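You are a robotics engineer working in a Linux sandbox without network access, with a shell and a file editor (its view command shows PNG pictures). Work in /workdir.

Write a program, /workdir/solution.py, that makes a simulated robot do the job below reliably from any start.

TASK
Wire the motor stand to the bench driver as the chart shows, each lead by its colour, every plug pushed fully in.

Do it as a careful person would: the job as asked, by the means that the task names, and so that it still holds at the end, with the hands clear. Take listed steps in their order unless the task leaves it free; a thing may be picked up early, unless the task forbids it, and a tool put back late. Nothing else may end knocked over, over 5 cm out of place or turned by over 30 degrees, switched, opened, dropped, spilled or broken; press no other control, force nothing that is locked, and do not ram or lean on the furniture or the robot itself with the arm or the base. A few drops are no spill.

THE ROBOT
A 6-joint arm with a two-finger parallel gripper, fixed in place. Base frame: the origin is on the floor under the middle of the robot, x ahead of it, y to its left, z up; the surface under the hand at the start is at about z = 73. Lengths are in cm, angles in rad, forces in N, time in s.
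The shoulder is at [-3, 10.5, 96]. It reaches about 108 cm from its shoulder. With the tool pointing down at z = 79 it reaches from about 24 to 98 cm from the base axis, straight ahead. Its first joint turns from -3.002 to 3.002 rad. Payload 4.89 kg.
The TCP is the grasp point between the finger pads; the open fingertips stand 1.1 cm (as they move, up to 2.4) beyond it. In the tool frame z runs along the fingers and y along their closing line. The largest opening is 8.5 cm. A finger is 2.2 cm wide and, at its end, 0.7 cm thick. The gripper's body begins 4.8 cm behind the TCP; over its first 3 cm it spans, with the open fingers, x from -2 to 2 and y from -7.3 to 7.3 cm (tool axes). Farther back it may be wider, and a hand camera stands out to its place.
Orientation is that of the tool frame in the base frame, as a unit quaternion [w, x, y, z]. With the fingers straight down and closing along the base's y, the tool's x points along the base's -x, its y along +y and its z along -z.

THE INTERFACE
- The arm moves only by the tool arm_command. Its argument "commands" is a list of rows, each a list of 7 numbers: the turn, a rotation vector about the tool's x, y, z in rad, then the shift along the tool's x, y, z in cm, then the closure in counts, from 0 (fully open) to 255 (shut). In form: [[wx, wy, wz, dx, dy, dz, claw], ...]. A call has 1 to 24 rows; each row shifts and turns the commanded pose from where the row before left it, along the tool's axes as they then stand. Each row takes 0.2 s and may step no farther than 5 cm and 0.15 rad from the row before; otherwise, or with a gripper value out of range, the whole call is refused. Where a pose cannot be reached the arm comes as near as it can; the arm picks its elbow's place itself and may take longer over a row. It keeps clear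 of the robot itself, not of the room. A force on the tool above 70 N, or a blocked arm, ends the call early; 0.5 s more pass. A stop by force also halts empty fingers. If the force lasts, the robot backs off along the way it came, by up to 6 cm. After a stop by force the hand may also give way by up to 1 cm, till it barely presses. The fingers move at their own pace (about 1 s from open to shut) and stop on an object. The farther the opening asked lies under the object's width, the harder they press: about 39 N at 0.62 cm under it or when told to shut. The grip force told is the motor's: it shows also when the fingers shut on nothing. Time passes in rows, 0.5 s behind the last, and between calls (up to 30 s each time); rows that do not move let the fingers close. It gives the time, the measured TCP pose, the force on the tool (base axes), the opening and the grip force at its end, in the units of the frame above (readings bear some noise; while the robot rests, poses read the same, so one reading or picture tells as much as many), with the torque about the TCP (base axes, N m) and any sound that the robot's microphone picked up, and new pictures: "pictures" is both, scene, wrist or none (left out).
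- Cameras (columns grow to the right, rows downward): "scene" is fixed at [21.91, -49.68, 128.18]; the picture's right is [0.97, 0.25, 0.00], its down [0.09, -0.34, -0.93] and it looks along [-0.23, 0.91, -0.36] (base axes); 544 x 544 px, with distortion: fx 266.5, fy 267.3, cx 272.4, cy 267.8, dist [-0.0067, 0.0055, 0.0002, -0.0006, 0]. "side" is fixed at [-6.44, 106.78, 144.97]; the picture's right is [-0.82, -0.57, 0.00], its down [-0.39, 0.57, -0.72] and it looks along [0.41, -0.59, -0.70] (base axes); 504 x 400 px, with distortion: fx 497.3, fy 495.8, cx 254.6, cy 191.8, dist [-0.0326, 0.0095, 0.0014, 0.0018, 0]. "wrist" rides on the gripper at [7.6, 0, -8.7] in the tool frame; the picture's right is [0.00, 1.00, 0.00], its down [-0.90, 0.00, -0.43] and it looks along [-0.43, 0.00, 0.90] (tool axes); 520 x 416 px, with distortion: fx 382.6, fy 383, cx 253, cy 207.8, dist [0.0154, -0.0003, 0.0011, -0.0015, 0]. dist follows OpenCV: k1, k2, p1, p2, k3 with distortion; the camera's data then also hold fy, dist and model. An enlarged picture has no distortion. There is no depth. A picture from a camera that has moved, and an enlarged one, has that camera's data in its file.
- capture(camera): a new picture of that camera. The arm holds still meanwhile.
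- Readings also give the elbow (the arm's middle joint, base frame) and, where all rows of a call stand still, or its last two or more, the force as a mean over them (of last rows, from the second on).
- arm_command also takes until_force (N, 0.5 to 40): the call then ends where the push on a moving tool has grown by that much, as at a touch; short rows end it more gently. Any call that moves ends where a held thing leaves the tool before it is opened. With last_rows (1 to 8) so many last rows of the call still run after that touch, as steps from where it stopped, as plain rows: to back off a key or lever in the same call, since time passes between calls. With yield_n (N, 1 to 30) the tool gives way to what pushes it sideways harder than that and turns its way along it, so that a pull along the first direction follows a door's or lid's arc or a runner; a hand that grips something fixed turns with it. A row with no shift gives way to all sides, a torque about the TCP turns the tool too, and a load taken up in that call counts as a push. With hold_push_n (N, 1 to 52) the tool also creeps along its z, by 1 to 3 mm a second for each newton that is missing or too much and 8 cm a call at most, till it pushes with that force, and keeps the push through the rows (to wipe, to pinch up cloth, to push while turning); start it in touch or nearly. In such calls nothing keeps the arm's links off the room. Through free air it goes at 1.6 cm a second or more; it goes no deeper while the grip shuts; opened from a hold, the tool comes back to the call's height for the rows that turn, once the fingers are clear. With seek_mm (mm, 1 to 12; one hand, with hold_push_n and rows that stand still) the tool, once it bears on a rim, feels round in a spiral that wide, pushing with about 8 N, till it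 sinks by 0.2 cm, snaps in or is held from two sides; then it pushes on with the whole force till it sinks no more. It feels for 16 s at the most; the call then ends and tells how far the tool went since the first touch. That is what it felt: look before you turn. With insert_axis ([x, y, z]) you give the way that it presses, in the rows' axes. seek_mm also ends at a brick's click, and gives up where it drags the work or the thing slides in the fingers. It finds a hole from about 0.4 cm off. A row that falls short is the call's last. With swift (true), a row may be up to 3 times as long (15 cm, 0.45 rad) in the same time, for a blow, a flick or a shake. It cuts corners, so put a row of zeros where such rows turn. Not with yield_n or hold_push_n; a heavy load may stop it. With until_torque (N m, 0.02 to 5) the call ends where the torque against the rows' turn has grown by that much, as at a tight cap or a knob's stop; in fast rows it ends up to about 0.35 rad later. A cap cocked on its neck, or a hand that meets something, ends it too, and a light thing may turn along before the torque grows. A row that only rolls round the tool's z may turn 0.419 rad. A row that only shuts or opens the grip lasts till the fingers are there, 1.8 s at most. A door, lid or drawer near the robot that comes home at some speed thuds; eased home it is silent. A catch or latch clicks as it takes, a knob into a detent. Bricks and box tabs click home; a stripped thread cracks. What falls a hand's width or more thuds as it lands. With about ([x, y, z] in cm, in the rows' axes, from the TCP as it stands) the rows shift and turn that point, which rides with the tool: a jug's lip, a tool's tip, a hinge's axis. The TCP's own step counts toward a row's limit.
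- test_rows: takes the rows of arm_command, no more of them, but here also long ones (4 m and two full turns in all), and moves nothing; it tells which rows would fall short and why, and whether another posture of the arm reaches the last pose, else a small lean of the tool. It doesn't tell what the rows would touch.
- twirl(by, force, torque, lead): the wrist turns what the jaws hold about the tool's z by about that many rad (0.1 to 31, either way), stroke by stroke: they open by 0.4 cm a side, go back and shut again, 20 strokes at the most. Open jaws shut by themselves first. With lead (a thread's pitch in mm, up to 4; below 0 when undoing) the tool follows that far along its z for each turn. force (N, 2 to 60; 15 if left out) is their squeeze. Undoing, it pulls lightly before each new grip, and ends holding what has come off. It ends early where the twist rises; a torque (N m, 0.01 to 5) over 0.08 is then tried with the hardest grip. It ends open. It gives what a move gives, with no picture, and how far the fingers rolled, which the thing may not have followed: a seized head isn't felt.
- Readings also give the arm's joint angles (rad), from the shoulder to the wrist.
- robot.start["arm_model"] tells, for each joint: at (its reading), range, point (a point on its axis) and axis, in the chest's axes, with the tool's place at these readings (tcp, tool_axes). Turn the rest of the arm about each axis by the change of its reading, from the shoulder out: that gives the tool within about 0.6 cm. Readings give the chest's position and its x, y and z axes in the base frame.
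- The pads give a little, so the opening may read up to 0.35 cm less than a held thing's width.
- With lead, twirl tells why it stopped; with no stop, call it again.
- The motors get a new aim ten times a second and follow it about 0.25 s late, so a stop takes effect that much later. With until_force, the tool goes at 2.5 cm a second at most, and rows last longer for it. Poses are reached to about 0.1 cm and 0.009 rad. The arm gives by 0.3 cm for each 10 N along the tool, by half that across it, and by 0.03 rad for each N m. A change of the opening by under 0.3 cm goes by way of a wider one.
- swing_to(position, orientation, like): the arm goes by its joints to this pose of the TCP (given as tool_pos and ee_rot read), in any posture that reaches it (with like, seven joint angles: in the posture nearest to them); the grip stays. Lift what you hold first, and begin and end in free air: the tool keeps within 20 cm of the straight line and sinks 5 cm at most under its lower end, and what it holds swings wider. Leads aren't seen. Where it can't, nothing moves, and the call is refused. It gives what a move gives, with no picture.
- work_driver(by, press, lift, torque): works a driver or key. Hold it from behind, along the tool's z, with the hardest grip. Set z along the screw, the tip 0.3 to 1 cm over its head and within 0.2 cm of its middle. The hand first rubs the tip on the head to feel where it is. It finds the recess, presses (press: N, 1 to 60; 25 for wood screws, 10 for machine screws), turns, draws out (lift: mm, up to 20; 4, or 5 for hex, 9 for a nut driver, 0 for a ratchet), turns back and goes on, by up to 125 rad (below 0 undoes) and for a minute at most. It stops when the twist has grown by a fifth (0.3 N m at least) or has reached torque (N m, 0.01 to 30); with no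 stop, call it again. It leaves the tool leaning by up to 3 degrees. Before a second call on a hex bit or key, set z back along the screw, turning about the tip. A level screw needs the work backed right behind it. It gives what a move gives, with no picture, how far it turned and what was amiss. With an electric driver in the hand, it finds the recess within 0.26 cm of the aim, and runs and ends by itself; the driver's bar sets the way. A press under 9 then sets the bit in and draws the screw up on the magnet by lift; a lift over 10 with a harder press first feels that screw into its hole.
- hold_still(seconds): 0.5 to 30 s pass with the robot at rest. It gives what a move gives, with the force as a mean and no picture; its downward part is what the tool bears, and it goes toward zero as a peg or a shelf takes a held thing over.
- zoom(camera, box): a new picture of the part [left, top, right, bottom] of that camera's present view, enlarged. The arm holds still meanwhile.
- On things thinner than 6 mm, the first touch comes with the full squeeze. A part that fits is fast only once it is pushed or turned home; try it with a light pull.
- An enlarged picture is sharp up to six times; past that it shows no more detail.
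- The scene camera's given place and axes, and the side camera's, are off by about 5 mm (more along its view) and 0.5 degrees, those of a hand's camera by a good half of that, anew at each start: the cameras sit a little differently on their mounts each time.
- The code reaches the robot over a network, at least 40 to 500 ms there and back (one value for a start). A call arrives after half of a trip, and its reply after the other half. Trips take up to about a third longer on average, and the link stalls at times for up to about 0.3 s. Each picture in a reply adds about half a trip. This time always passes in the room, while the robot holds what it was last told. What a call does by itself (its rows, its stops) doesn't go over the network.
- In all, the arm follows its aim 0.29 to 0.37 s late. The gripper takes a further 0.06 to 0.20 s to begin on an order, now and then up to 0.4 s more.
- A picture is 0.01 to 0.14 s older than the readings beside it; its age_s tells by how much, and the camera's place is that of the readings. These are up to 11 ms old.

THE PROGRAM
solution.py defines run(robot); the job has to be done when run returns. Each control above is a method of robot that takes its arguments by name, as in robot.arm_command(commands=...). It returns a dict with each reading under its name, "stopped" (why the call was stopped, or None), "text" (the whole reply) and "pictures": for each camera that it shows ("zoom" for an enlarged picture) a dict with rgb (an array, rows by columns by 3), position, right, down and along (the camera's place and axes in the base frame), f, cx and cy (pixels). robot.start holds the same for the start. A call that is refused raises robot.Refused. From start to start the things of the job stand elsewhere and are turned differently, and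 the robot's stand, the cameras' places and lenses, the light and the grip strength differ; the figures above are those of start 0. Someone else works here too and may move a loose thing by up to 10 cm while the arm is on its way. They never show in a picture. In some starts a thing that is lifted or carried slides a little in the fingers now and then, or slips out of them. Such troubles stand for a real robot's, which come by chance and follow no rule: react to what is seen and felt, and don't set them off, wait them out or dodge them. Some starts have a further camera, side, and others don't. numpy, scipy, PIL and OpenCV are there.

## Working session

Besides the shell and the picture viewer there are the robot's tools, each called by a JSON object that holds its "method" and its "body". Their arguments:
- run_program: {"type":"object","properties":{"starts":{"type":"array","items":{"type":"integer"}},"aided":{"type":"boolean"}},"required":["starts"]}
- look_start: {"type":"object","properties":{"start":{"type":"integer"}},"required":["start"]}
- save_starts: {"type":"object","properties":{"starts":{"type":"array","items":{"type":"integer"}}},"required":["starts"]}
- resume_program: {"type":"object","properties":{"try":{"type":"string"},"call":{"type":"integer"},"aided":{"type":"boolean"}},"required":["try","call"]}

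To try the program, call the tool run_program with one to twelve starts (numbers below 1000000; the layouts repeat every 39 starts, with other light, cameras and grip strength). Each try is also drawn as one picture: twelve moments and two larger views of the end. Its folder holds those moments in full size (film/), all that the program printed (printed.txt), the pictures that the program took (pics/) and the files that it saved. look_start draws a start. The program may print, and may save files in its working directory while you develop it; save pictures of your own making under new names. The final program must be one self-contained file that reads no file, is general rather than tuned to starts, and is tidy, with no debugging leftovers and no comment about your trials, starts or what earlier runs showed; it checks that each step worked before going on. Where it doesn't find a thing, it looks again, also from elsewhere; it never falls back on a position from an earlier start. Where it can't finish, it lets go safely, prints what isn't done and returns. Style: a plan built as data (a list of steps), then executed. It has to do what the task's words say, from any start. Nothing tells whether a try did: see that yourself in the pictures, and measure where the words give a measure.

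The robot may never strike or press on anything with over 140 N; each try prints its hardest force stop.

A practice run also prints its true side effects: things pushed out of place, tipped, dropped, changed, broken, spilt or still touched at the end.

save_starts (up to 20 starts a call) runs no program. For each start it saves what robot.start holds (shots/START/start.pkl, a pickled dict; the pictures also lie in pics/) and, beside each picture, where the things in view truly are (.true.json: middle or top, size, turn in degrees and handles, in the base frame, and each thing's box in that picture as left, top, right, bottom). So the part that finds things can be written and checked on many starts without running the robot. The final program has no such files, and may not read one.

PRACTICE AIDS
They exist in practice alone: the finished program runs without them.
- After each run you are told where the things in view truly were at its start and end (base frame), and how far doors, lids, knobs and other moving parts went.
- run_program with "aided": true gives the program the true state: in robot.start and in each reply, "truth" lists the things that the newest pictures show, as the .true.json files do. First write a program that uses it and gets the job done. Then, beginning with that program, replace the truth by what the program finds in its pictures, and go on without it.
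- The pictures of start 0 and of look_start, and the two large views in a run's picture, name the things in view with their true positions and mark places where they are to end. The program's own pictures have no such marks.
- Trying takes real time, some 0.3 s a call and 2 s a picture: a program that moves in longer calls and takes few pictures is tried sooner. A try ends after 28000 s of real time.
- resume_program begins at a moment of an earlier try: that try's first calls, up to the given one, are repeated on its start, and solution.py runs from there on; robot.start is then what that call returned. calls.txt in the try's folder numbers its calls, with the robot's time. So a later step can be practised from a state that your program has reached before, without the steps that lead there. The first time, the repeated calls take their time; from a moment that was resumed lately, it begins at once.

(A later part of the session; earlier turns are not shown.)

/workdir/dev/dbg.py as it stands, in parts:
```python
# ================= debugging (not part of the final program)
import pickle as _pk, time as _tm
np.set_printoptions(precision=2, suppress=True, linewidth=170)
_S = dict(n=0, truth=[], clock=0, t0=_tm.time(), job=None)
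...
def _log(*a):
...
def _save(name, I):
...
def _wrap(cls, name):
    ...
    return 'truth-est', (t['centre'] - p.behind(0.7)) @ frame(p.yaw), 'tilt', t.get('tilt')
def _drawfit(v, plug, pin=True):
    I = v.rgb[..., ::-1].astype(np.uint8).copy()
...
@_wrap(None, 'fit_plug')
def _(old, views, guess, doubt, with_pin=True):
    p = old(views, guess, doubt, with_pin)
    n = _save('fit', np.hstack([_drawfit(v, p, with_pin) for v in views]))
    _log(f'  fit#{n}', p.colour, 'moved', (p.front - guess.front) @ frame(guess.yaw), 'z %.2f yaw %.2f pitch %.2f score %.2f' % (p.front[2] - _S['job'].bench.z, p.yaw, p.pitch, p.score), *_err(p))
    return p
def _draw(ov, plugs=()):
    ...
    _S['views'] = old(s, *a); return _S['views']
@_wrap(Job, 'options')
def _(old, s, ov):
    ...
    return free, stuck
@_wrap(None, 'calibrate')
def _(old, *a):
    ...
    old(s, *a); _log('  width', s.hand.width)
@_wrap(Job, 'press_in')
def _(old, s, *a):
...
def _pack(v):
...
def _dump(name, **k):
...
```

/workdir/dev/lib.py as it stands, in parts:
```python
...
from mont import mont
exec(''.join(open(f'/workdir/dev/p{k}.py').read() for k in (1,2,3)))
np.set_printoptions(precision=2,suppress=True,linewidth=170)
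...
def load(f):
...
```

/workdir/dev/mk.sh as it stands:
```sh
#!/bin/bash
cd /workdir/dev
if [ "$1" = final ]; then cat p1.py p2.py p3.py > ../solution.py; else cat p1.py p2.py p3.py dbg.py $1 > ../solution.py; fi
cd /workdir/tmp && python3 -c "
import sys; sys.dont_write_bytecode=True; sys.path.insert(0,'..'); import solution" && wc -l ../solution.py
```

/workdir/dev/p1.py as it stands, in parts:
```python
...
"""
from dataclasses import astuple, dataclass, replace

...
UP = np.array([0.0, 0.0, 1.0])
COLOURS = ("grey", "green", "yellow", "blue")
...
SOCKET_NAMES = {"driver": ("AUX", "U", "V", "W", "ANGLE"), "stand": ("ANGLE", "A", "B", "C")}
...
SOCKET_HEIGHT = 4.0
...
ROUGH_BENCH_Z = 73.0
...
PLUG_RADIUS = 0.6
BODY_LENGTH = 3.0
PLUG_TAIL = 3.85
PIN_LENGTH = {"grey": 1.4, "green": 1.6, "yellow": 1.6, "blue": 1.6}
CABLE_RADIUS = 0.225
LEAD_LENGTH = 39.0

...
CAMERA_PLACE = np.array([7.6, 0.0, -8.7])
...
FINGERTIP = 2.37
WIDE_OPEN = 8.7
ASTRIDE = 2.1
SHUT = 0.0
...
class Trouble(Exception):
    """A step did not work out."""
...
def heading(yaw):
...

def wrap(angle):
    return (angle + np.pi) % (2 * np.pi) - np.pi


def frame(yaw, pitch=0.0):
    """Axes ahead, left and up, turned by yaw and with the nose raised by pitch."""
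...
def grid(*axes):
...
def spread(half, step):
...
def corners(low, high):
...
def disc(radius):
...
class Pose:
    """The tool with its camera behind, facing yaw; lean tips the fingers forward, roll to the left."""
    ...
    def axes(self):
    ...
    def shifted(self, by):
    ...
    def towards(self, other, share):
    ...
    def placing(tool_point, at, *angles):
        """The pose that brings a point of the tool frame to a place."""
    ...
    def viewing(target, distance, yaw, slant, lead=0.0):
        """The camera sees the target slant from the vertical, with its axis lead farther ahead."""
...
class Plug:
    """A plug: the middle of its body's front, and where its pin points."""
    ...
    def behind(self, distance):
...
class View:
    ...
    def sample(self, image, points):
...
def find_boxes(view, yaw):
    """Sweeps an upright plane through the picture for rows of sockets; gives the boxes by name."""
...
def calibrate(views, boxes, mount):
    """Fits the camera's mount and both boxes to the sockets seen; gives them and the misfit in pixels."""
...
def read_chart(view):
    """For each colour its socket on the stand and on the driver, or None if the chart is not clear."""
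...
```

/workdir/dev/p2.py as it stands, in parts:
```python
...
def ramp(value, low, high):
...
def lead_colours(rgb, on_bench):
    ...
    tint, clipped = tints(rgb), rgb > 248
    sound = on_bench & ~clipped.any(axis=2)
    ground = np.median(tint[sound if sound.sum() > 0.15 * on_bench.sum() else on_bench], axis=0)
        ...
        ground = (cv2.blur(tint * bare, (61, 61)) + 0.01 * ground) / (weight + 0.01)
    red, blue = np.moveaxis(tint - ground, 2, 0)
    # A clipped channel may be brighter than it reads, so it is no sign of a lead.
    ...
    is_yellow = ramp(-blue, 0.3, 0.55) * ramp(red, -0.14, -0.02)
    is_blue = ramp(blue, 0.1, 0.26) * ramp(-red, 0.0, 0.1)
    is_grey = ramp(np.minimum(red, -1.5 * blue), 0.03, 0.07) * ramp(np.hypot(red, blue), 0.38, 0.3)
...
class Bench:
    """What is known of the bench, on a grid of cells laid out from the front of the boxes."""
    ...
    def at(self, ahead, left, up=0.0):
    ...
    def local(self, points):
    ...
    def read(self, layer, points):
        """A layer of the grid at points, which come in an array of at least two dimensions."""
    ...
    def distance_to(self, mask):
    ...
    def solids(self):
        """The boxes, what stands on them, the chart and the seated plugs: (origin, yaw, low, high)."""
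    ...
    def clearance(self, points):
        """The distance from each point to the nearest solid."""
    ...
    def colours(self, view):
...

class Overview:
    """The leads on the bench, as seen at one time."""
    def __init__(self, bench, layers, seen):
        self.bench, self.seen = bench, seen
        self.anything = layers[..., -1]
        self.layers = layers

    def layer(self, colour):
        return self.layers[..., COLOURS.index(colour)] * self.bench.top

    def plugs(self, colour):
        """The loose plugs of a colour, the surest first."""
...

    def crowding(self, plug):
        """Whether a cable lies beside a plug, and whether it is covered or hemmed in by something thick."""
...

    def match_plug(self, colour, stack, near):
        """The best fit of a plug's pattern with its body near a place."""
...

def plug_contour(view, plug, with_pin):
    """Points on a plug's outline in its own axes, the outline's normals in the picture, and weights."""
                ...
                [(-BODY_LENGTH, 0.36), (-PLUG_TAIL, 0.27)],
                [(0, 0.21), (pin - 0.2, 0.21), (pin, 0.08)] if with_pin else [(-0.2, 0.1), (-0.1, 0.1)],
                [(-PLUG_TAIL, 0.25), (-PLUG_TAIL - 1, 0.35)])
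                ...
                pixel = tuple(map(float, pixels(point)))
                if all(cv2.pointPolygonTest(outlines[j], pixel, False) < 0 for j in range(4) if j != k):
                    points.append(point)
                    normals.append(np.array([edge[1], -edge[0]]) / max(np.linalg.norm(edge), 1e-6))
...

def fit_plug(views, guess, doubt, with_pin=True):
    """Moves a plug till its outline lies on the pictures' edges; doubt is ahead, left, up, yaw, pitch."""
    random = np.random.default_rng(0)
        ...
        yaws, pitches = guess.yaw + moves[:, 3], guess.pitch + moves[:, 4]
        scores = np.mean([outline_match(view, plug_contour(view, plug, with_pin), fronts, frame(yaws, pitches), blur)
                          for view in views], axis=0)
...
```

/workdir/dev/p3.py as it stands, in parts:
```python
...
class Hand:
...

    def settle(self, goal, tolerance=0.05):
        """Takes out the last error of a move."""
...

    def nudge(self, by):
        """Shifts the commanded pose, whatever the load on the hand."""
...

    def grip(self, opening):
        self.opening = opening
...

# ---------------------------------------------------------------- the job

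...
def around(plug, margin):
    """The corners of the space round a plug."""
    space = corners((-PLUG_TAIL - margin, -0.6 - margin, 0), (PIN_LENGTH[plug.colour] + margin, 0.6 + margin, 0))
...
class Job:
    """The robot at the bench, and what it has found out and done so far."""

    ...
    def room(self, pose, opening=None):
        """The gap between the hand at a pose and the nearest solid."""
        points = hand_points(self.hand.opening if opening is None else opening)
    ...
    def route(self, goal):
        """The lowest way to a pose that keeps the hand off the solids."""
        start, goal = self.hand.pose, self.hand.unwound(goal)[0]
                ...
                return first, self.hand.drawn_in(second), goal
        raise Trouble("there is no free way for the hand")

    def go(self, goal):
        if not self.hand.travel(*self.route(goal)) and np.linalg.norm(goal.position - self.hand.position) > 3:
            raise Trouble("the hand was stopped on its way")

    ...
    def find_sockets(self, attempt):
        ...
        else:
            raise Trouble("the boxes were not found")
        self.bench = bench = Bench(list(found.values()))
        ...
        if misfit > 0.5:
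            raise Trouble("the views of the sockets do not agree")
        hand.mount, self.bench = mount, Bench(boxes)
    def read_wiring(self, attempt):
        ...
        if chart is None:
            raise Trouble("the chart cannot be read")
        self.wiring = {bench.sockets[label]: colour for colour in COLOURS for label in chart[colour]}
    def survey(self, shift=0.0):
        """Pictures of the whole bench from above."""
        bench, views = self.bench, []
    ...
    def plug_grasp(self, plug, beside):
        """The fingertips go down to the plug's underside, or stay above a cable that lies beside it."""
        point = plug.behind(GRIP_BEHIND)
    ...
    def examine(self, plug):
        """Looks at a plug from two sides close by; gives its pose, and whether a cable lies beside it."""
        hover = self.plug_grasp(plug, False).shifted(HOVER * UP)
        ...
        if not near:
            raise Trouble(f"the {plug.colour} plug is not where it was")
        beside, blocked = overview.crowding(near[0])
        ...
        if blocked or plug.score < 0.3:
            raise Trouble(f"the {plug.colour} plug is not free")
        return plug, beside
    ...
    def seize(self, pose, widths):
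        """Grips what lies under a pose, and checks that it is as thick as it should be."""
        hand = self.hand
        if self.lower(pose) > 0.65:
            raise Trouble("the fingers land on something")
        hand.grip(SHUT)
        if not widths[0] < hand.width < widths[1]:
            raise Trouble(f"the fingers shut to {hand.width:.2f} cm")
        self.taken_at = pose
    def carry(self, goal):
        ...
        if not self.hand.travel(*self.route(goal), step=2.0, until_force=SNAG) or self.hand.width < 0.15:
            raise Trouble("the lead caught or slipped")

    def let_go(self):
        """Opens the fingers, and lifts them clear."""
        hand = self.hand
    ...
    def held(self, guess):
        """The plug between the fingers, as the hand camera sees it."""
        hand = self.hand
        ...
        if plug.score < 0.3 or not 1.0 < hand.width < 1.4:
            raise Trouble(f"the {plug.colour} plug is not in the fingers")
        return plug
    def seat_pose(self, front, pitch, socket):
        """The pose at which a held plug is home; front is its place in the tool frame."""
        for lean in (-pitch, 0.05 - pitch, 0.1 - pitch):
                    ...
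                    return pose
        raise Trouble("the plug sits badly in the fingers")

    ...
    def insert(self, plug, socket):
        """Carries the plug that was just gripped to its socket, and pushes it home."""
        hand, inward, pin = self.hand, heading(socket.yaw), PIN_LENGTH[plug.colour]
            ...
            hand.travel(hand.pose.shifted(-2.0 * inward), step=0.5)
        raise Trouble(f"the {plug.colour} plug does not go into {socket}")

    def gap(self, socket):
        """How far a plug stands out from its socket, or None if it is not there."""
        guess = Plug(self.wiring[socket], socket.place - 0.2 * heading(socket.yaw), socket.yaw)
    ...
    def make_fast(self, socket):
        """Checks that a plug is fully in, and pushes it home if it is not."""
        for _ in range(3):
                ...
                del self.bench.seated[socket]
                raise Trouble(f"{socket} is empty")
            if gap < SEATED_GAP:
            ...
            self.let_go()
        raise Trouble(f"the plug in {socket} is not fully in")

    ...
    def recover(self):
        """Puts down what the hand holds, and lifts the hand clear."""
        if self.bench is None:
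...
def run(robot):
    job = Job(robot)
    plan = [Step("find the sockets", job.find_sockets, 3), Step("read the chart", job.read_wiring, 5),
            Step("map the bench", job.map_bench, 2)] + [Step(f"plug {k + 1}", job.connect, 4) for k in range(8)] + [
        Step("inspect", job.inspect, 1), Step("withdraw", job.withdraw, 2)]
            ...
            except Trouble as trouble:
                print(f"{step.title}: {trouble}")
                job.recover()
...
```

View /workdir/tmp/m1.png

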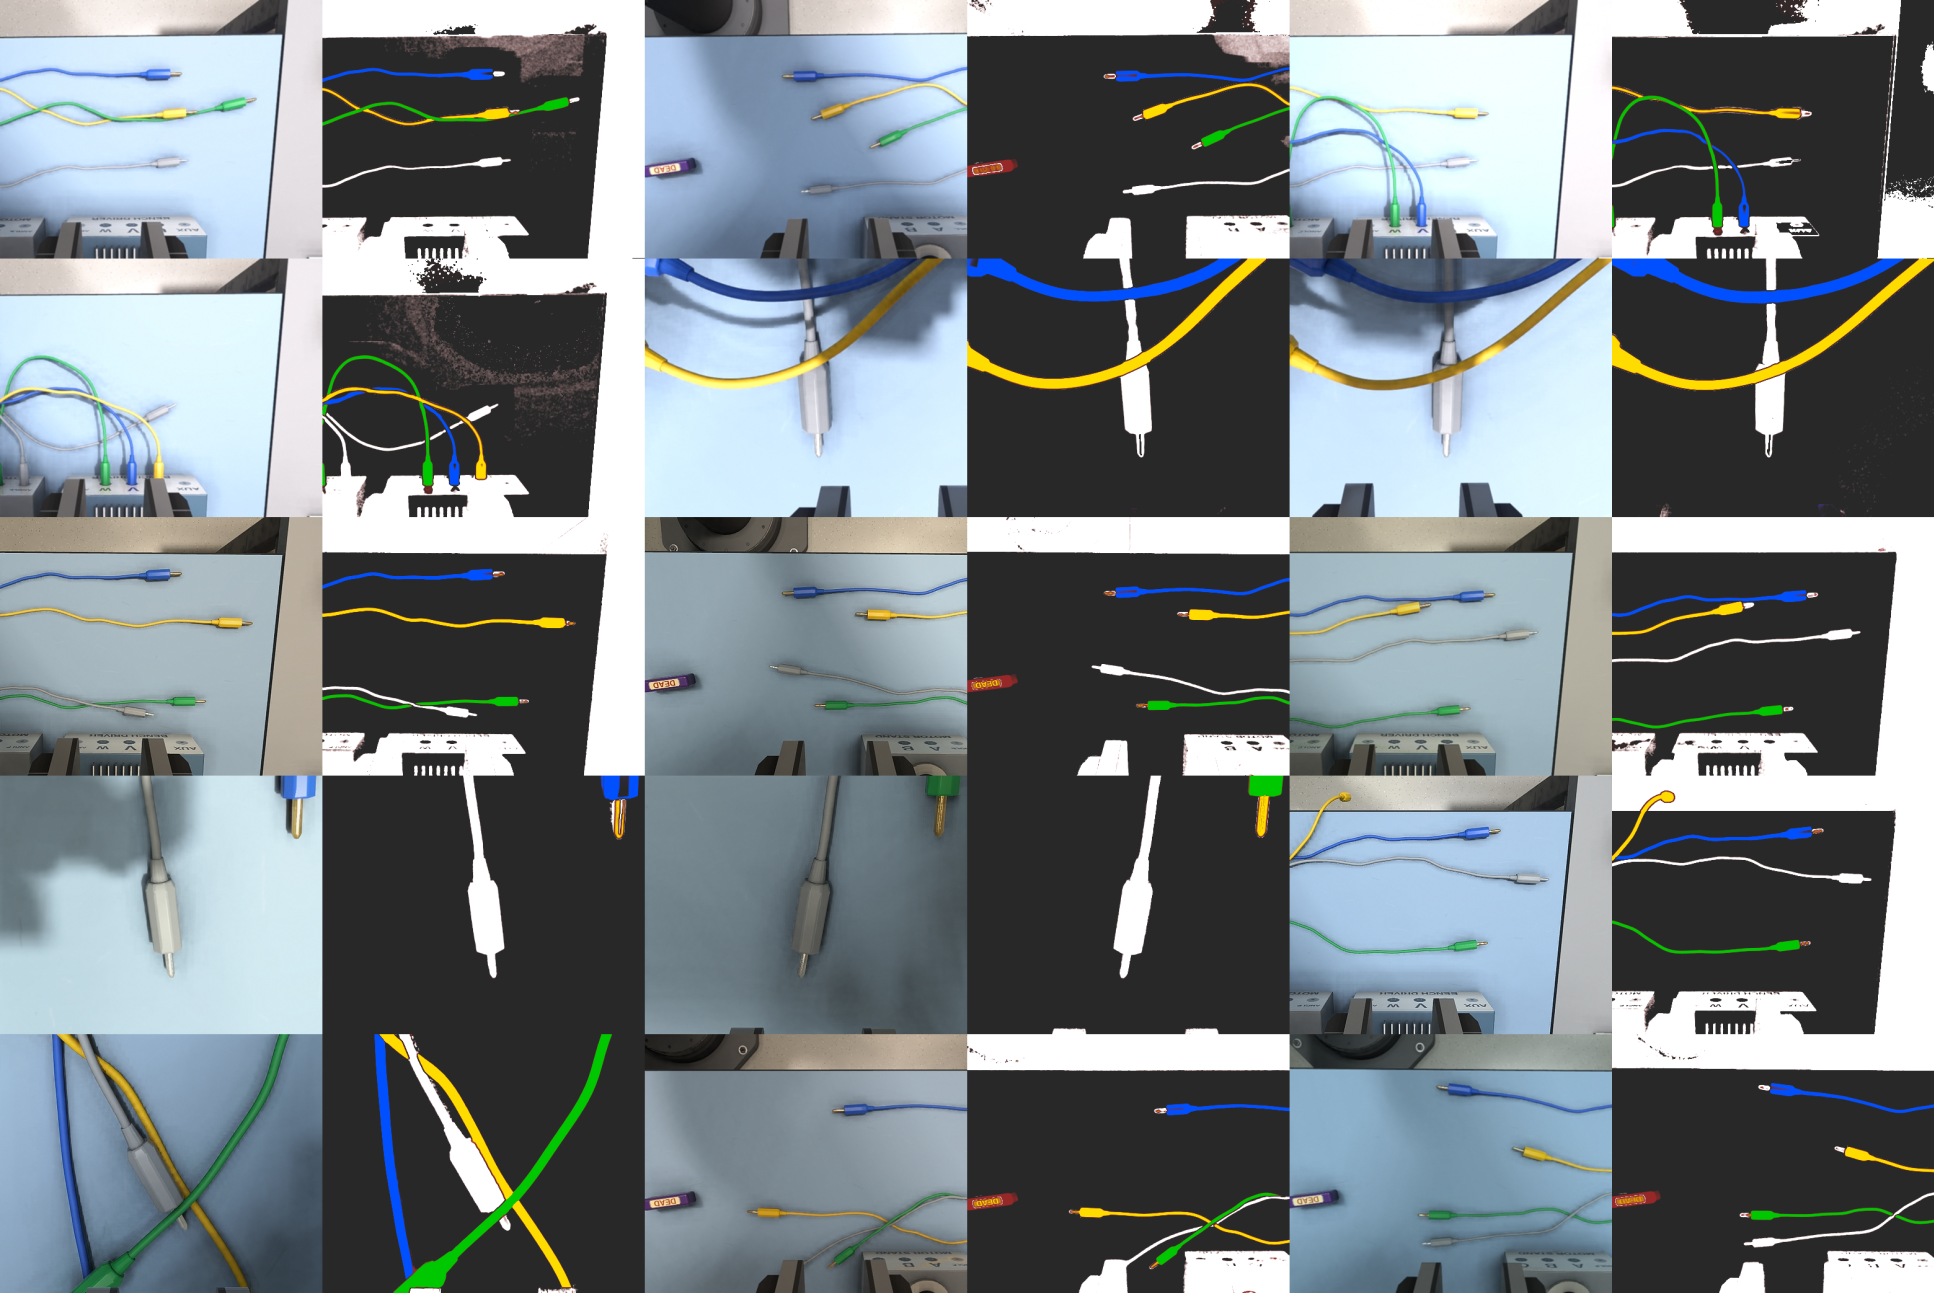

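```bash
cd /workdir/dev; python3 - <<'EOF'
s=open('p2.py').read()
a=s.index("    sound = on_bench & ~clipped"); b=s.index("    red, blue = np.moveaxis(tint - ground")
s=s[:a]+'''    sound = on_bench[..., None] & ~(clipped[..., [0, 2]] | clipped[..., [1]])
    ground = np.array([np.median(tint[..., k][sound[..., k] if sound[..., k].mean() > 0.1 * on_bench.mean() else on_bench])
                       for k in range(2)])
    for tolerance in (0.06, 0.04):
        bare = sound * (np.linalg.norm((tint - ground) * sound, axis=2, keepdims=True) < tolerance).astype(np.float32)
        ground = (cv2.blur(tint * bare, (61, 61)) + 0.01 * ground) / (cv2.blur(bare, (61, 61)) + 0.01)
'''+s[b:]
s=s.replace("is_blue = ramp(blue, 0.1, 0.26) * ramp(-red, 0.0, 0.1)","is_blue = ramp(blue - red, 0.16, 0.34) * ramp(blue, 0.02, 0.08) * ramp(-red, -0.05, 0.02)")
s=s.replace("def plug_contour(view, plug, with_pin):","def plug_contour(view, plug, hidden):")
s=s.replace("[(0, 0.21), (pin - 0.2, 0.21), (pin, 0.08)] if with_pin else [(-0.2, 0.1), (-0.1, 0.1)],","[(0, 0.21), (pin - 0.2, 0.21), (pin, 0.08)],")
s=s.replace("""                if all(cv2.pointPolygonTest(outlines[j], pixel, False) < 0 for j in range(4) if j != k):
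""","""                inside = any(cv2.pointPolygonTest(outlines[j], pixel, False) >= 0 for j in range(4) if j != k)
                if not inside and not hidden[0] < point[0] < hidden[1]:
""")
s=s.replace("def fit_plug(views, guess, doubt, with_pin=True):","def fit_plug(views, guess, doubt, hidden=(0, 0)):")
s=s.replace("plug_contour(view, plug, with_pin), fronts","plug_contour(view, plug, hidden), fronts")
s=s.replace('''    """Moves a plug till its outline lies on the pictures' edges; doubt is ahead, left, up, yaw, pitch."""''','''    """Moves a plug till its outline lies on the pictures' edges.

    The doubt is given as ahead, left, up, yaw and pitch; hidden is a stretch of the plug that is left out.
    """''')
a=s.index('    def crowding(self, plug):'); b=s.index('    def match_plug')
s=s[:a]+'''    def share(self, layer, place, yaw, ahead, aside):
        """The mean of a layer over two strips, one on either side of a line through a place."""
        across = np.arange(*aside, Bench.CELL)
        offsets = grid(np.arange(*ahead, Bench.CELL), np.concatenate([across, -across]), [0.0])[:, :, 0]
        return self.bench.read(layer, place + offsets @ frame(yaw).T).mean()

    def others(self, colour):
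        return (self.things & (self.layer(colour) < 0.25)).astype(np.float32)

    def crowding(self, plug):
        """Whether a cable lies beside a plug, and whether it is covered or hemmed in by something thick."""
        foreign = np.max([self.layer(colour) for colour in COLOURS if colour != plug.colour], axis=0)
        thick = cv2.morphologyEx(self.things.astype(np.uint8), cv2.MORPH_OPEN, disc(4))
        covered = self.share(foreign * (1 - self.layer(plug.colour)), plug.front, plug.yaw, (-3.0, -0.6), (0.05, 0.4)) > 0.07
        hemmed = self.share(thick, plug.front, plug.yaw, (-3.1, -0.7), (1.0, 1.9)) > 0.06
        return self.share(self.things, plug.front, plug.yaw, (-3.2, -0.6), (0.85, 1.9)) > 0.02, covered or hemmed

    def course(self, colour):
        """Points along the middle of a lead, and the lead's direction at each."""
        own = self.layer(colour) > 0.5
        cells, points = self.bench.places[own], self.bench.places[::3, ::3][own[::3, ::3]]
        if len(points) < 10:
            raise Trouble(f"the {colour} lead is not in sight")
        for _ in range(2):
            near = cdist(points, cells) < 0.9
            points = near @ cells / np.maximum(near.sum(axis=1, keepdims=True), 1)
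        spreads = [np.cov(cells[row, :2].T) if row.sum() > 25 else np.eye(2) for row in cdist(points, cells) < 1.4]
        sizes, directions = np.linalg.eigh(spreads)
        slender = sizes[:, 1] > 2.5 * sizes[:, 0]
        if slender.sum() < 5:
            raise Trouble(f"the {colour} lead is not in sight")
        return points[slender], np.arctan2(directions[slender, 1, 1], directions[slender, 0, 1])

'''+s[b:]
s=s.replace('''        self.anything = layers[..., -1]
''','''        self.anything = layers[..., -1]
        self.things = (self.anything > 0.5) & bench.top
''')
s=s.replace('''class Overview:''','''def lengths_from(place, points):
    """How far it is along a lead from a place to each of its points; short gaps are bridged."""
    gaps = cdist(points, points) + 1e-6
    offsets = np.linalg.norm((points - place)[:, :2], axis=1)
    return offsets.min() + dijkstra(np.where(gaps < 8, np.maximum(gaps, 1.5 * gaps - 0.6), 0), indices=offsets.argmin())


class Overview:''')
open('p2.py','w').write(s)

s=open('p1.py').read()
s=s.replace("LEAD_LENGTH = 39.0","LEAD_LENGTH = 41.0")
s=s.replace('''def wrap(angle):''','''def bearing(vector):
    return np.arctan2(vector[..., 1], vector[..., 0])


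def wrap(angle):''')
open('p1.py','w').write(s)

s=open('p3.py').read()
a=s.index('    def settle(self'); b=s.index('    def nudge(self')
s=s[:a]+'''    def settle(self, goal, tolerance):
        """Takes out the last error of a move."""
        for _ in range(2):
            if np.linalg.norm(goal.position - self.position) > tolerance:
                self.travel(goal, step=0.5)
        if np.linalg.norm(goal.position - self.position) > 0.4:
            raise Trouble("the hand does not come to its place")

'''+s[b:]
a=s.index('    def nudge(self'); b=s.index('    def grip(self')
s=s[:a]+s[b:]
s=s[:s.index('# ---------------------------------------------------------------- the job')]
open('p3.py','w').write(s.rstrip()+'\n')
EOF
cat > p4.py <<'EOF'


# ---------------------------------------------------------------- the job

# Where the camera looks for the boxes from: x, y and yaw.
LOOKOUTS = ((18, 56, 0.0), (18, 40, 0.0), (22, 70, 0.0), (10, 52, 0.0), (24, 50, 0.5), (24, 60, -0.5), (34, 20, 0.0))
LOOKOUT_HEIGHT = 33.0
# The views of the sockets that calibrate the camera: distance, yaw, slant and lead.
CALIBRATION_VIEWS = ((27, 0.0, 1.2, 0.05), (27, 0.6, 0.9, 0.1), (27, -0.5, 0.9, 0.1), (25, 0.0, 0.6, -0.15))
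# The parts of the bench that one picture takes in: the camera's place to the left, and from where to where.
SURVEY_STATIONS = ((6.0, -8.0, 33.0), (-22.0, -46.0, -5.0))
SURVEY_HEIGHT = 50.0
# The ways to hold the tool at a grasp, the best first: lean and roll.
TILTS = ((0, 0), (0.12, 0), (0.24, 0), (0, 0.14), (0, -0.14), (0.2, 0.14), (0.2, -0.14), (0.38, 0))
GRIP_BEHIND = 1.95
HOVER = 10.0
CARRY = 5.0
TOUCH = 3.0
SNAG = 6.0
PUSH = 22.0
SEATED_GAP = 0.15


def around(plug, margin):
    """The corners of the space round a plug."""
    space = corners((-PLUG_TAIL - margin, -0.6 - margin, 0), (PIN_LENGTH[plug.colour] + margin, 0.6 + margin, 0))
    return plug.front + space @ frame(plug.yaw, plug.pitch).T


@dataclass(frozen=True)
class Hold:
    """A place to take a lead by: toward points along the lead to the plug that is to be moved."""
    colour: str
    place: np.ndarray
    toward: float
    length: float
    on_plug: bool
    pose: Pose


class Job:
    """The robot at the bench, and what it has found out and done so far."""

    def __init__(self, robot):
        self.hand = Hand(robot)
        self.bench = None
        self.wiring = {}
        self.overview = None
        self.failures = []
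        self.taken_at = None

    # ---- getting about

    def room(self, pose, opening=None):
        """The gap between the hand at a pose and the nearest solid."""
        points = hand_points(self.hand.opening if opening is None else opening)
        return self.bench.clearance(pose.position + points @ pose.axes.T).min()

    def route(self, goal):
        """The lowest way to a pose that keeps the hand off the solids."""
        start, goal = self.hand.pose, self.hand.unwound(goal)[0]
        needed = min(1.5, 0.8 * self.room(start), 0.8 * self.room(goal))
        heights = start.position[2], goal.position[2]
        for level in np.arange(min(heights), max(heights) + 32, 3.0):
            first, second = (pose.shifted(max(level - pose.position[2], 0) * UP) for pose in (start, goal))
            if all(self.room(first.towards(second, share)) >= needed for share in np.linspace(0, 1, 25)):
                return first, self.hand.drawn_in(second), goal
        raise Trouble("there is no free way for the hand")

    def go(self, goal):
        if not self.hand.travel(*self.route(goal)) and np.linalg.norm(goal.position - self.hand.position) > 3:
            raise Trouble("the hand was stopped on its way")

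    def look_from(self, pose, at=None):
        self.go(self.hand.drawn_in(pose))
        return self.hand.look(at)

    # ---- finding out what is to be done

    def find_sockets(self, attempt):
        hand, found = self.hand, {}
        hand.travel(hand.pose.shifted(max(ROUGH_BENCH_Z + 39 - hand.position[2], 0) * UP))
        for x, y, yaw in LOOKOUTS[attempt:] + LOOKOUTS[:attempt]:
            pose = Pose.placing(CAMERA_PLACE, np.array([x, y, ROUGH_BENCH_Z + LOOKOUT_HEIGHT]), yaw, 0.38)
            hand.travel(pose.shifted(max(hand.position[2] - pose.position[2], 0) * UP), pose)
            views = [hand.look()]
            found.update(find_boxes(views[0], yaw))
            if len(found) == len(SOCKET_NAMES):
                break
        else:
            raise Trouble("the boxes were not found")
        self.bench = bench = Bench(list(found.values()))
        for distance, yaw, slant, lead in CALIBRATION_VIEWS:
            views.append(self.look_from(Pose.viewing(bench.at(0, 0, SOCKET_HEIGHT), distance, bench.yaw + yaw, slant, lead)))
        mount, boxes, _ = calibrate(views, bench.boxes, hand.mount)
        mount, boxes, misfit = calibrate(views, boxes, mount)
        if misfit > 0.5:
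            raise Trouble("the views of the sockets do not agree")
        hand.mount, self.bench = mount, Bench(boxes)
        return True

    def read_wiring(self, attempt):
        bench = self.bench
        aside, back, up = ((0, 0, 0), (-3, 4, 2), (-6, -3, -2), (2, 0, 5), (-3, 8, -4))[attempt % 5]
        eye = bench.at(-21 - back, aside - 2, LOOKOUT_HEIGHT + up)
        chart = read_chart(self.look_from(Pose.placing(CAMERA_PLACE, eye, bench.yaw, 0.87)))
        if chart is None:
            raise Trouble("the chart cannot be read")
        self.wiring = {bench.sockets[label]: colour for colour in COLOURS for label in chart[colour]}
        return True

    def survey(self, shift=0.0):
        """Pictures of the whole bench from above."""
        bench, hand, views = self.bench, self.hand, []
        here = bench.local(hand.position)[1]
        hand.travel(hand.drawn_in(hand.pose.shifted(max(bench.z + 17 - hand.position[2], 0) * UP)))
        hand.opening = WIDE_OPEN
        for left, start, end in sorted(SURVEY_STATIONS, key=lambda station: abs(station[0] - here)):
            pose = Pose.viewing(bench.at(-12, left + shift), SURVEY_HEIGHT, bench.yaw, 0.06, 0.15)
            region = corners((-28, start + min(shift, 0), 0), (6, end + max(shift, 0), 0))
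            views.append(self.look_from(pose, bench.at(*region.T)))
        hand.opening = ASTRIDE
        return views

    def map_bench(self, attempt):
        views = self.survey()
        self.bench.learn_top(self.bench.overlook(views))
        self.overview = self.bench.overlook(views)
        return True

    def loose_plugs(self, colour, attempt):
        """The plugs of a lead that lie on the bench; where some are missing, it looks again from elsewhere."""
        wanted = len(self.open_sockets(colour))
        if self.overview is None:
            self.overview = self.bench.overlook(self.survey())
        if len(self.overview.plugs(colour)) < wanted:
            self.overview = self.bench.overlook(self.survey((-9, 5, -16)[attempt % 3]))
        return self.overview.plugs(colour)[:wanted]

    def open_sockets(self, colour):
        sockets = [s for s, wanted in self.wiring.items() if wanted == colour and s not in self.bench.seated]
        return sorted(sockets, key=lambda socket: self.bench.local(socket.place)[1])

    # ---- taking hold

    def grasp_at(self, point, yaw, lift=0.0, may_roll=True):
        """The best pose with the fingertips astride a point and lift above the bench, or None."""
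        for lean, roll in TILTS:
            rise = 1.1 * np.sin(abs(lean)) + 1.75 * np.sin(abs(roll))
            reach = FINGERTIP - (point[2] - self.bench.z - lift - rise) / (np.cos(lean) * np.cos(roll))
            pose = self.hand.unwound(Pose.placing([0, 0, reach], point, yaw, lean, roll))[0]
            if (may_roll or not roll) and self.hand.reaches(pose) and self.room(pose, ASTRIDE) > 0.35:
                return pose
        return None

    def plug_grasp(self, plug, beside):
        """The fingertips go down to the plug's underside, or stay above a cable that lies beside it."""
        point = plug.behind(GRIP_BEHIND)
        point[2] = max(point[2], self.bench.z + PLUG_RADIUS)
        lift = max(point[2] - self.bench.z - 0.95, 2 * CABLE_RADIUS * beside)
        return self.grasp_at(point, plug.yaw, lift, may_roll=not beside)

    def hover(self, grasp, aside=0.0):
        pose = grasp.shifted(HOVER * UP + aside * heading(grasp.yaw + np.pi / 2))
        while self.room(pose) < 1:
            pose = pose.shifted(UP)
        return pose

    def examine(self, plug):
        """Looks at a plug from two sides close by; gives its pose, and whether a cable lies beside it."""
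        grasp = self.plug_grasp(plug, False)
        side = min((self.hover(grasp, aside) for aside in (-5, 5)),
                   key=lambda pose: pose.position[2] + 0.05 * abs(self.hand.stretch(pose) - 55))
        views = [self.look_from(pose, around(plug, 3.0)) for pose in (side, self.hover(grasp))]
        overview = self.bench.overlook(views[1:])
        near = [p for p in overview.plugs(plug.colour) if np.linalg.norm(p.behind(1.5) - plug.behind(1.5)) < 2.5]
        if not near:
            raise Trouble(f"the {plug.colour} plug is not where it was")
        plug = fit_plug(views, replace(near[0], front=near[0].behind(0.2) + 0.1 * UP), (0.3, 0.15, 0.3, 0.06, 0.1))
        beside, blocked = overview.crowding(near[0])
        if blocked or plug.score < 0.3:
            raise Trouble(f"the {plug.colour} plug is not free")
        return plug, beside

    def lower(self, pose):
        """Brings the fingertips down to a pose, or to a touch above it; gives how far above."""
        hand = self.hand
        above = pose.shifted(1.6 * UP)
        hand.travel(above.shifted(2 * UP), above, step=2.0)
        hand.settle(above, 0.2)
        hand.travel(pose.shifted(-0.05 * UP), step=0.16, until_force=TOUCH)
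        return hand.position[2] - pose.position[2]

    def seize(self, pose, widths):
        """Grips what lies under a pose, and checks that it is as thick as it should be."""
        hand = self.hand
        if self.lower(pose) > 0.7:
            raise Trouble("the fingers land on something")
        hand.grip(SHUT)
        if not widths[0] < hand.width < widths[1]:
            raise Trouble(f"the fingers shut to {hand.width:.2f} cm")
        self.taken_at = pose

    def carry(self, *goals):
        """Moves the held lead through poses, and stops if it catches."""
        if not self.hand.travel(*goals, step=2.0, until_force=SNAG) or self.hand.width < 0.1:
            raise Trouble("the lead caught or slipped")

    def lift(self, by):
        self.carry(self.hand.drawn_in(self.hand.pose.shifted(by * UP)))

    def let_go(self):
        """Opens the fingers, and lifts them clear."""
        hand = self.hand
        if hand.opening == SHUT:
            hand.grip(ASTRIDE)
        self.taken_at = None
        hand.travel(hand.drawn_in(hand.pose.shifted(max(self.bench.z + 11 - hand.position[2], 0) * UP)), step=1.5)

    def put_down(self, pose):
        self.carry(*self.route(pose.shifted(3 * UP)))
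        self.hand.travel(self.hand.unwound(pose)[0].shifted(0.15 * UP), step=0.3, until_force=TOUCH)
        self.let_go()

    def failures_near(self, place):
        return sum(np.linalg.norm((place - failed)[:2]) < 2.5 for failed in self.failures)

    # ---- drawing a plug into the open

    def holds(self, colour, plug, other):
        """The place of a lead's plug, and where the lead can be gripped, the nearest to that plug first."""
        overview = self.overview
        points, yaws = overview.course(colour)
        if plug is None:
            from_other = lengths_from(points[0] if other is None else other, points)
            end = np.argmax(np.where(np.isfinite(from_other), from_other, -1))
            lengths = lengths_from(points[end], points)
            outward = points[end] - points[lengths < 4].mean(axis=0)
            unseen = 0 if other is None else np.clip(LEAD_LENGTH - from_other[end], 0, 16)
            place, lengths = points[end] + unseen * heading(bearing(outward)), lengths + unseen
        else:
            place, lengths = plug.front, lengths_from(plug.front, points)

        def candidates():
            tried, others = [], overview.others(colour)
            for k in np.argsort(lengths)[:np.isfinite(lengths).sum()]:
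                from_end = lengths[k] if other is None else min(lengths[k], np.linalg.norm((points[k] - other)[:2]))
                on_plug = from_end < BODY_LENGTH - 0.5
                if from_end < 0.5 or (not on_plug and from_end < PLUG_TAIL + 1.6) or self.failures_near(points[k]):
                    continue
                if any(np.linalg.norm(points[k] - point) < 0.7 for point in tried):
                    continue
                tried.append(points[k])
                beside = overview.share(overview.things, points[k], yaws[k], (-1.4, 1.4), (0.9 if on_plug else 0.6, 2.0))
                if beside > 0.01 or overview.share(others, points[k], yaws[k], (-1.4, 1.4), (0.05, 0.2)) > 0.08:
                    continue
                near = np.linalg.norm(points - points[k], axis=1) < 1.5
                slope = np.sum(((points[near] - points[k]) @ heading(yaws[k])) * (lengths[near] - lengths[k]))
                toward = yaws[k] + np.pi * (slope > 0)
                poses = [self.grasp_at(points[k], toward + turn, may_roll=on_plug) for turn in (0, np.pi)]
                poses = [pose for pose in poses if pose is not None]
                if poses:
                    pose = min(poses, key=lambda pose: 4 * (abs(pose.lean) + abs(pose.roll)) + 0.2 * self.hand.unwound(pose)[1])
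                    yield Hold(colour, points[k], toward, lengths[k], on_plug, pose)

        return place, candidates()

    def drag(self, hold, start, anchor):
        """The poses at which a hold draws its plug from start to a free place and is put down, or None."""
        bench, hand = self.bench, self.hand
        places = bench.places[::10, ::10][bench.top[::10, ::10]]
        merit = (np.minimum(bench.clearance(places), 9)
                 + 1.5 * np.minimum(bench.read(bench.distance_to(~bench.top), places), 5)
                 + 1.5 * np.minimum(bench.read(bench.distance_to(self.overview.others(hold.colour) > 0), places), 3.5))
        span, tether = hold.length - 1.5, LEAD_LENGTH - PLUG_TAIL - hold.length - 1

        def turned(toward):
            return hold.pose.yaw + np.clip(wrap(toward - hold.toward), -0.8, 0.8)

        def allowed(pose):
            return (pose is not None and hand.reaches(pose) and abs(hand.unwound(pose)[0].yaw - hold.pose.yaw) < 1
                    and (anchor is None or np.linalg.norm(pose.position - FINGERTIP * UP - anchor) < tether))

        moves = places - start
        distances = np.linalg.norm(moves[:, :2], axis=1)
        straight = np.cos(bearing(moves) - bearing(hold.place - start))
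        goals = np.argsort(0.25 * distances - 1.5 * straight + 100 * (distances < 4) - merit)[:150]
        for goal in goals:
            back = bearing(-moves[goal])
            if self.grasp_at(places[goal], back if span > 6 else turned(back) - hold.pose.yaw + hold.toward, may_roll=False) is None:
                continue
            peaks = (Pose(places[goal] - min(span, 2 + out * span) * heading(back) + (5 + up * span) * UP, turned(back), hold.pose.lean)
                     for up, out in ((0.55, 0.6), (0.3, 0.8), (0.0, 0.9)))
            peak = next((pose for pose in peaks if allowed(pose) and self.room(pose) > 1), None)
            if peak is None:
                continue
            offsets = places[goal] - places
            strain = np.abs(np.linalg.norm(offsets, axis=1) - 0.92 * span)
            swing = np.abs(wrap(bearing(offsets) - (hold.toward if span > 6 else back)))
            for rest in np.argsort(strain + swing - 0.4 * merit)[:40]:
                pose = self.grasp_at(places[rest], turned(bearing(offsets[rest])) if span > 6 else peak.yaw, may_roll=False)
                if allowed(pose):
                    return peak, pose
        return None

    def free_plug(self, colour, plug, plugs):
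        """Takes a lead where it can be gripped, and draws its plug (None if it is out of sight) into the open."""
        seated = [socket for socket, there in self.bench.seated.items() if there == colour]
        ends = [socket.place for socket in seated] + [other.front for other in plugs if other is not plug]
        anchor = seated[0].place - PLUG_TAIL * heading(seated[0].yaw) if seated else None
        start, holds = self.holds(colour, plug, ends[0] if ends else None)
        ways = ((hold, self.drag(hold, start, anchor)) for hold in holds)
        hold, way = next(((hold, way) for hold, way in ways if way), (None, None))
        self.overview = None
        if hold is None:
            self.failures.clear()
            raise Trouble(f"the {colour} lead cannot be gripped anywhere")
        self.failures.append(hold.place)
        view = self.look_from(self.hover(hold.pose), hold.place + corners((-4, -4, 0), (4, 4, 0)))
        points, _ = self.bench.overlook([view]).course(colour)
        offset = min(points - hold.place, key=np.linalg.norm)
        if np.linalg.norm(offset) > 1.5:
            raise Trouble(f"the {colour} lead is not where it was")
        across = heading(hold.toward + np.pi / 2)
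        self.seize(hold.pose.shifted(offset @ across * across), (0.9, 1.4) if hold.on_plug else (0.12, 0.7))
        peak, rest = way
        self.lift(2.5)
        self.carry(*self.route(self.hand.pose.towards(peak, 0.4).shifted(0.5 * (peak.position - self.hand.position) * UP)))
        self.carry(*self.route(peak))
        self.put_down(rest)
        self.failures.pop()

    def clear_boxes(self, attempt):
        """Draws away the plugs that lie too near the boxes for the hand."""
        for colour in COLOURS:
            plugs = self.loose_plugs(colour, attempt)
            for plug in plugs:
                if self.bench.clearance(plug.behind(GRIP_BEHIND)) < 8 and self.plug_grasp(plug, False) is None:
                    return self.free_plug(colour, plug, plugs)
        return True

    # ---- plugging in

    def held(self, guess):
        """The plug between the fingers, as the hand camera sees it."""
        hand = self.hand
        plug = fit_plug([hand.look(around(guess, 1.0))], guess, (0.2, 0.06, 0.15, 0.02, 0.05), hidden=(-2.8, -0.1))
        if plug.score < 0.3 or not 1.0 < hand.width < 1.4:
            raise Trouble(f"the {plug.colour} plug is not in the fingers")
        return plug

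    def seat_pose(self, front, pitch, socket):
        """The pose at which a held plug is home; front is its place in the tool frame."""
        for lean in (-pitch, 0.05 - pitch, 0.1 - pitch):
            for roll in (0, 0.06, 0.12, 0.18):
                pose = Pose.placing(front, socket.place, socket.yaw, lean, roll)
                if self.hand.reaches(pose) and self.room(pose, SHUT) > 0.1:
                    return pose
        raise Trouble("the plug sits badly in the fingers")

    def push_home(self, socket):
        hand, inward = self.hand, heading(socket.yaw)
        hand.travel(hand.pose.shifted(3.4 * inward), step=0.16, until_force=float(np.clip(PUSH + hand.force @ inward, 8, PUSH)))

    def insert(self, plug, socket):
        """Carries the plug that was just gripped to its socket, and pushes it home."""
        hand, inward, pin = self.hand, heading(socket.yaw), PIN_LENGTH[plug.colour]
        front = (plug.front - hand.position) @ hand.axes * [1, 0, 1]
        pitch = -hand.pose.lean
        self.lift(CARRY)
        gate = hand.drawn_in(self.seat_pose(front, pitch, socket).shifted(3.0 * UP - (pin + 2.0) * inward))
        self.carry(*self.route(gate.shifted(-4 * inward)), gate)
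        for attempt in range(3):
            pose = hand.pose
            plug = self.held(Plug(plug.colour, hand.position + hand.axes @ front, pose.yaw, pitch + pose.lean))
            front, pitch = (plug.front - hand.position) @ hand.axes, plug.pitch - pose.lean
            home = self.seat_pose(front, pitch, socket)
            ready = home.shifted(-(pin + 0.35) * inward)
            if hand.travel(ready.shifted(-0.6 * inward), ready, step=1.0, until_force=SNAG):
                hand.settle(ready, 0.1)
                axis = (inward @ hand.axes).tolist()
                hand.command([np.zeros(6)] * 3, hold_push_n=18, seek_mm=3 + 2 * attempt, insert_axis=axis)
                if (home.position - hand.position) @ inward < pin - 0.6:
                    self.push_home(socket)
                    self.bench.seated[socket] = plug.colour
                    return self.let_go()
            hand.travel(hand.pose.shifted(-2.0 * inward), step=0.5)
            self.carry(gate)
        raise Trouble(f"the {plug.colour} plug does not go into {socket}")

    def gap(self, socket):
        """How far a plug stands out from its socket, or None if it is not there."""
        guess = Plug(self.wiring[socket], socket.place - 0.2 * heading(socket.yaw), socket.yaw)
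        view = self.look_from(Pose.viewing(guess.behind(1), 22, socket.yaw, 0.1, 0.25), around(guess, 2.5))
        plug = fit_plug([view], guess, (0.4, 0.05, 0.02, 0.02, 0.02), hidden=(0.01, 2))
        body = plug.front + grid(np.linspace(-2.5, -0.5, 11), spread(0.3, 0.1), [0.3])[:, :, 0] @ frame(plug.yaw).T
        share = view.sample(self.bench.colours(view)[0][..., COLOURS.index(plug.colour)], body).mean()
        return (socket.place - plug.front) @ heading(socket.yaw) if share > 0.4 and plug.score > 0.25 else None

    def make_fast(self, socket):
        """Checks that a plug is fully in, and pushes it home if it is not."""
        for _ in range(3):
            gap = self.gap(socket)
            if gap is not None and gap < SEATED_GAP:
                return
            colour = self.bench.seated.pop(socket)
            if gap is None:
                raise Trouble(f"{socket} is empty")
            pose = self.seat_pose([-GRIP_BEHIND, 0, 1.8], 0.0, socket).shifted(-gap * heading(socket.yaw))
            self.bench.seated[socket] = colour
            self.go(self.hand.drawn_in(pose.shifted(CARRY * UP)))
            self.lower(pose)
            self.hand.grip(SHUT)
            self.push_home(socket)
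            self.let_go()
        raise Trouble(f"the plug in {socket} is not fully in")

    def wire(self, colour, attempt):
        """Plugs in one end of a lead, or else draws an end into the open; tells whether both are in."""
        bench, sockets = self.bench, self.open_sockets(colour)
        if not sockets:
            return True
        plugs, free = self.loose_plugs(colour, attempt), []
        for plug in plugs:
            beside, blocked = self.overview.crowding(plug)
            grasp, failures = self.plug_grasp(plug, beside), self.failures_near(plug.front)
            if grasp is not None and not blocked and failures < 2:
                free.append((0.1 * abs(bench.local(plug.front)[1]) + 4 * beside + 3 * failures - 5 * plug.score, plug))
        if not free:
            return self.free_plug(colour, plugs[0] if plugs else None, plugs)
        plug = min(free, key=lambda option: option[0])[1]
        middle = np.average(bench.places, axis=(0, 1), weights=self.overview.layer(colour) + 1e-9)
        socket = sockets[-1 if bench.local(plug.front)[1] > bench.local(middle)[1] else 0]
        self.overview = None
        self.failures.append(plug.front)
        plug, beside = self.examine(plug)
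        grasp = self.plug_grasp(plug, beside)
        if grasp is None:
            raise Trouble(f"the {colour} plug is out of reach")
        self.seize(grasp, (1.05, 1.36))
        self.insert(plug, socket)
        self.failures.clear()
        self.make_fast(socket)
        return not self.open_sockets(colour)

    def inspect(self, attempt):
        """Looks at every plug once more."""
        for socket in sorted(self.bench.seated, key=lambda socket: socket.place[1]):
            self.make_fast(socket)
        return True

    def withdraw(self, attempt):
        self.go(self.hand.drawn_in(Pose(self.bench.at(-18, -10, 30), self.bench.yaw)))
        return True

    def recover(self):
        """Puts down what the hand holds, and lifts the hand clear."""
        hand, self.overview = self.hand, None
        if self.bench is None:
            return
        if self.taken_at is not None and hand.width > 0.1:
            try:
                self.put_down(self.taken_at)
            except Trouble:
                down = (self.bench.z + FINGERTIP + 0.2 - hand.position[2]) * UP
                hand.travel(hand.pose.shifted(down), step=0.4, until_force=TOUCH)
        self.let_go()


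# ---------------------------------------------------------------- the plan

@dataclass(frozen=True)
class Step:
    """An action is called with its arguments and the number of the attempt, till it says that it is done."""
    title: str
    action: Callable
    arguments: tuple = ()
    attempts: int = 3


def looking_plan(job):
    return [Step("find the sockets", job.find_sockets),
            Step("read the chart", job.read_wiring, attempts=5),
            Step("map the bench", job.map_bench)]


def wiring_plan(job):
    """The leads go in from the inner sockets outward, so that none has to wind round another."""
    ends = {colour: [socket for socket, wanted in job.wiring.items() if wanted == colour] for colour in COLOURS}
    order = sorted(COLOURS, key=lambda colour: np.linalg.norm(ends[colour][0].place - ends[colour][1].place).round())
    return [Step("draw the plugs away from the boxes", job.clear_boxes, attempts=5),
            *(Step(f"wire {ends[colour][0]} to {ends[colour][1]} with the {colour} lead", job.wire, (colour,), 10)
              for colour in order),
            Step("check that every plug is fully in", job.inspect, attempts=8)]


def execute(job, plan):
    """Works off the steps; gives those that did not work out."""
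    undone = []
    for step in plan:
        for attempt in range(step.attempts):
            try:
                if step.action(*step.arguments, attempt):
                    break
            except Trouble as trouble:
                print(f"{step.title}: {trouble}")
                job.recover()
        else:
            undone.append(step)
    return undone


def run(robot):
    job = Job(robot)
    for step in looking_plan(job):
        if execute(job, [step]):
            print(f"Not done: could not {step.title}; nothing is wired.")
            return
    for _ in range(2):
        undone = execute(job, wiring_plan(job))
        if len(job.bench.seated) == len(job.wiring):
            break
    execute(job, [Step("take the hand clear", job.withdraw)])
    missing = [f"{colour} plug in {socket}" for socket, colour in job.wiring.items() if socket not in job.bench.seated]
    print("Not done: " + ", ".join(missing) if missing else "All plugs are in.")
EOF
sed -i 's/^from dataclasses import astuple, dataclass, replace/from dataclasses import astuple, dataclass, replace\nfrom typing import Callable/' p1.py
sed -i 's/p3.py/p3.py p4.py/g' mk.sh; sed -i 's/for k in (1,2,3)/for k in (1,2,3,4)/' lib.py
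python3 - <<'EOF'
s=open('p2.py').read()
s=s.replace('''        self.layers = layers

''','''        self.layers = layers
        self.plugs = cache(self.find_plugs)

''').replace("    def plugs(self, colour):","    def find_plugs(self, colour):")
open('p2.py','w').write(s)
s=open('p1.py').read()
s=s.replace("from typing import Callable","from functools import cache\nfrom typing import Callable")
open('p1.py','w').write(s)
s=open('dbg.py').read()
s=s.replace("def _drawfit(v, plug, pin=True):","def _drawfit(v, plug, pin=(0, 0)):").replace("def _(old, views, guess, doubt, with_pin=True):\n    p = old(views, guess, doubt, with_pin)","def _(old, views, guess, doubt, hidden=(0, 0)):\n    with_pin = hidden; p = old(views, guess, doubt, hidden)")
s=s.replace("    _log(f'  fit#{n}', p.colour,","    if hidden[0] < 0: _dump(f'held{n:03d}', views=[_pack(v) for v in views], guess=astuple(guess))\n    _log(f'  fit#{n}', p.colour,")
a=s.index("@_wrap(Job, 'options')"); b=s.index("@_wrap(None, 'calibrate')")
s=s[:a]+'''def _map(s, ov, marks, name='map'):
    I = _draw(ov, marks)
    V = np.hstack([v.rgb[..., ::-1].astype(np.uint8) for v in sorted(_S['views'], key=lambda v: v.position[1])])
    V = cv2.resize(V, (I.shape[1], V.shape[0] * I.shape[1] // V.shape[1]), interpolation=cv2.INTER_AREA)
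    return _save(name, np.vstack([V, I]))
@_wrap(Job, 'loose_plugs')
def _(old, s, colour, attempt):
    P = old(s, colour, attempt); ov = _S['ov'] = s.overview
    info = [(p, *ov.crowding(p)) for p in P]
    txt = [f'{p.score:.2f}' + 'B' * int(a) + 'X' * int(b) + 'G' * (s.plug_grasp(p, a) is None) for p, a, b in info]
    n = 0
    if sys._getframe(2).f_code.co_name == 'wire':
        n = _map(s, ov, [(p, t, (255, 255, 0)) for p, t in zip(P, txt)])
        _dump(f'map{n:03d}', views=[_pack(v) for v in _S['views']])
    _log(f'map#{n}', colour, [(s.bench.local(p.front)[:2].round().tolist(), t) for p, t in zip(P, txt)])
    return P
@_wrap(Job, 'drag')
def _(old, s, hold, start, anchor):
    t = _tm.time(); w = old(s, hold, start, anchor); L = s.bench.local
    if w:
        n = _map(s, _S['ov'], [(Plug('', hold.place, hold.toward), 'hold', (255, 255, 0)), (Plug('', start, 0.), 'from', (0, 0, 255)), (Plug('', w[0].position, w[0].yaw), 'peak', (0, 255, 0)), (Plug('', w[1].position, w[1].yaw), 'rest', (0, 255, 255))], 'tug')
        _dump(f'tug{n:03d}', views=[_pack(v) for v in _S['views']])
        _log(f'TUG#{n}', hold.colour, 'plug', L(start)[:2], 'hold', L(hold.place)[:2], 's %.1f' % hold.length, 'peak', L(w[0].position), 'rest', L(w[1].position)[:2], '%.1fs' % (_tm.time() - t))
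    else: _log('  no drag for s %.1f' % hold.length, '%.1fs' % (_tm.time() - t))
    return w
'''+s[b:]
s=s.replace("import pickle as _pk, time as _tm","import pickle as _pk, time as _tm, sys")
s=s.replace("@_wrap(Job, 'press_in')","@_wrap(Job, 'push_home')")
open('dbg.py','w').write(s)
EOF
cat > t11.py <<'EOF'
from lib import *
class R:
    start=pickle.load(open('../shots/0/start.pkl','rb'))
ims=[];lab=[]
for f in sorted(glob.glob('../runs/013_*/survey.pkz')):
    D=load(f); j=Job(R); j.hand.opening=ASTRIDE; b=j.bench=D['bench']; t=time.time(); b.learn_top(b.overlook(D['views'])); ov=j.overview=b.overlook(D['views']); marks=[]; L=b.local
    for c in COLOURS:
        P=ov.plugs(c)[:2]
        for p in P+[None]*(len(P)<2):
            if p:
                be,bl=ov.crowding(p); g=j.plug_grasp(p,be); marks.append((p,f'{p.score:.2f}'+'B'*int(be)+'X'*int(bl)+'G'*(g is None),(255,255,0)))
            if p is None or bl or g is None:
                t1=time.time(); o=[q.front for q in P if q is not p]; start,H=j.holds(c,p,o[0] if o else None)
                for h in H:
                    w=j.drag(h,start,None)
                    if w: 
                        print(f[12:19],c,'plug',L(start)[:2],'hold',L(h.place)[:2],'s %.1f'%h.length,'peak',L(w[0].position),'rest',L(w[1].position)[:2],'%.1fs'%(time.time()-t1))
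                        marks+=[(Plug('',h.place,h.toward),'hold',(0,0,255)),(Plug('',w[1].position,w[1].yaw),'rest',(0,255,0))]; break
                else: print(f[12:19],c,'no way')
    ims.append(_draw(ov,marks)[20:]); lab.append(f[12:19]+' %.1f'%(time.time()-t))
mont(ims,3,'../tmp/m1.png',0.78,lab)
EOF
python3 t11.py
```

```text
Traceback (most recent call last):
  File "/workdir/dev/t11.py", line 20, in <module>
    ims.append(_draw(ov,marks)[20:]); lab.append(f[12:19]+' %.1f'%(time.time()-t))
               ^^^^^
NameError: name '_draw' is not defined
```

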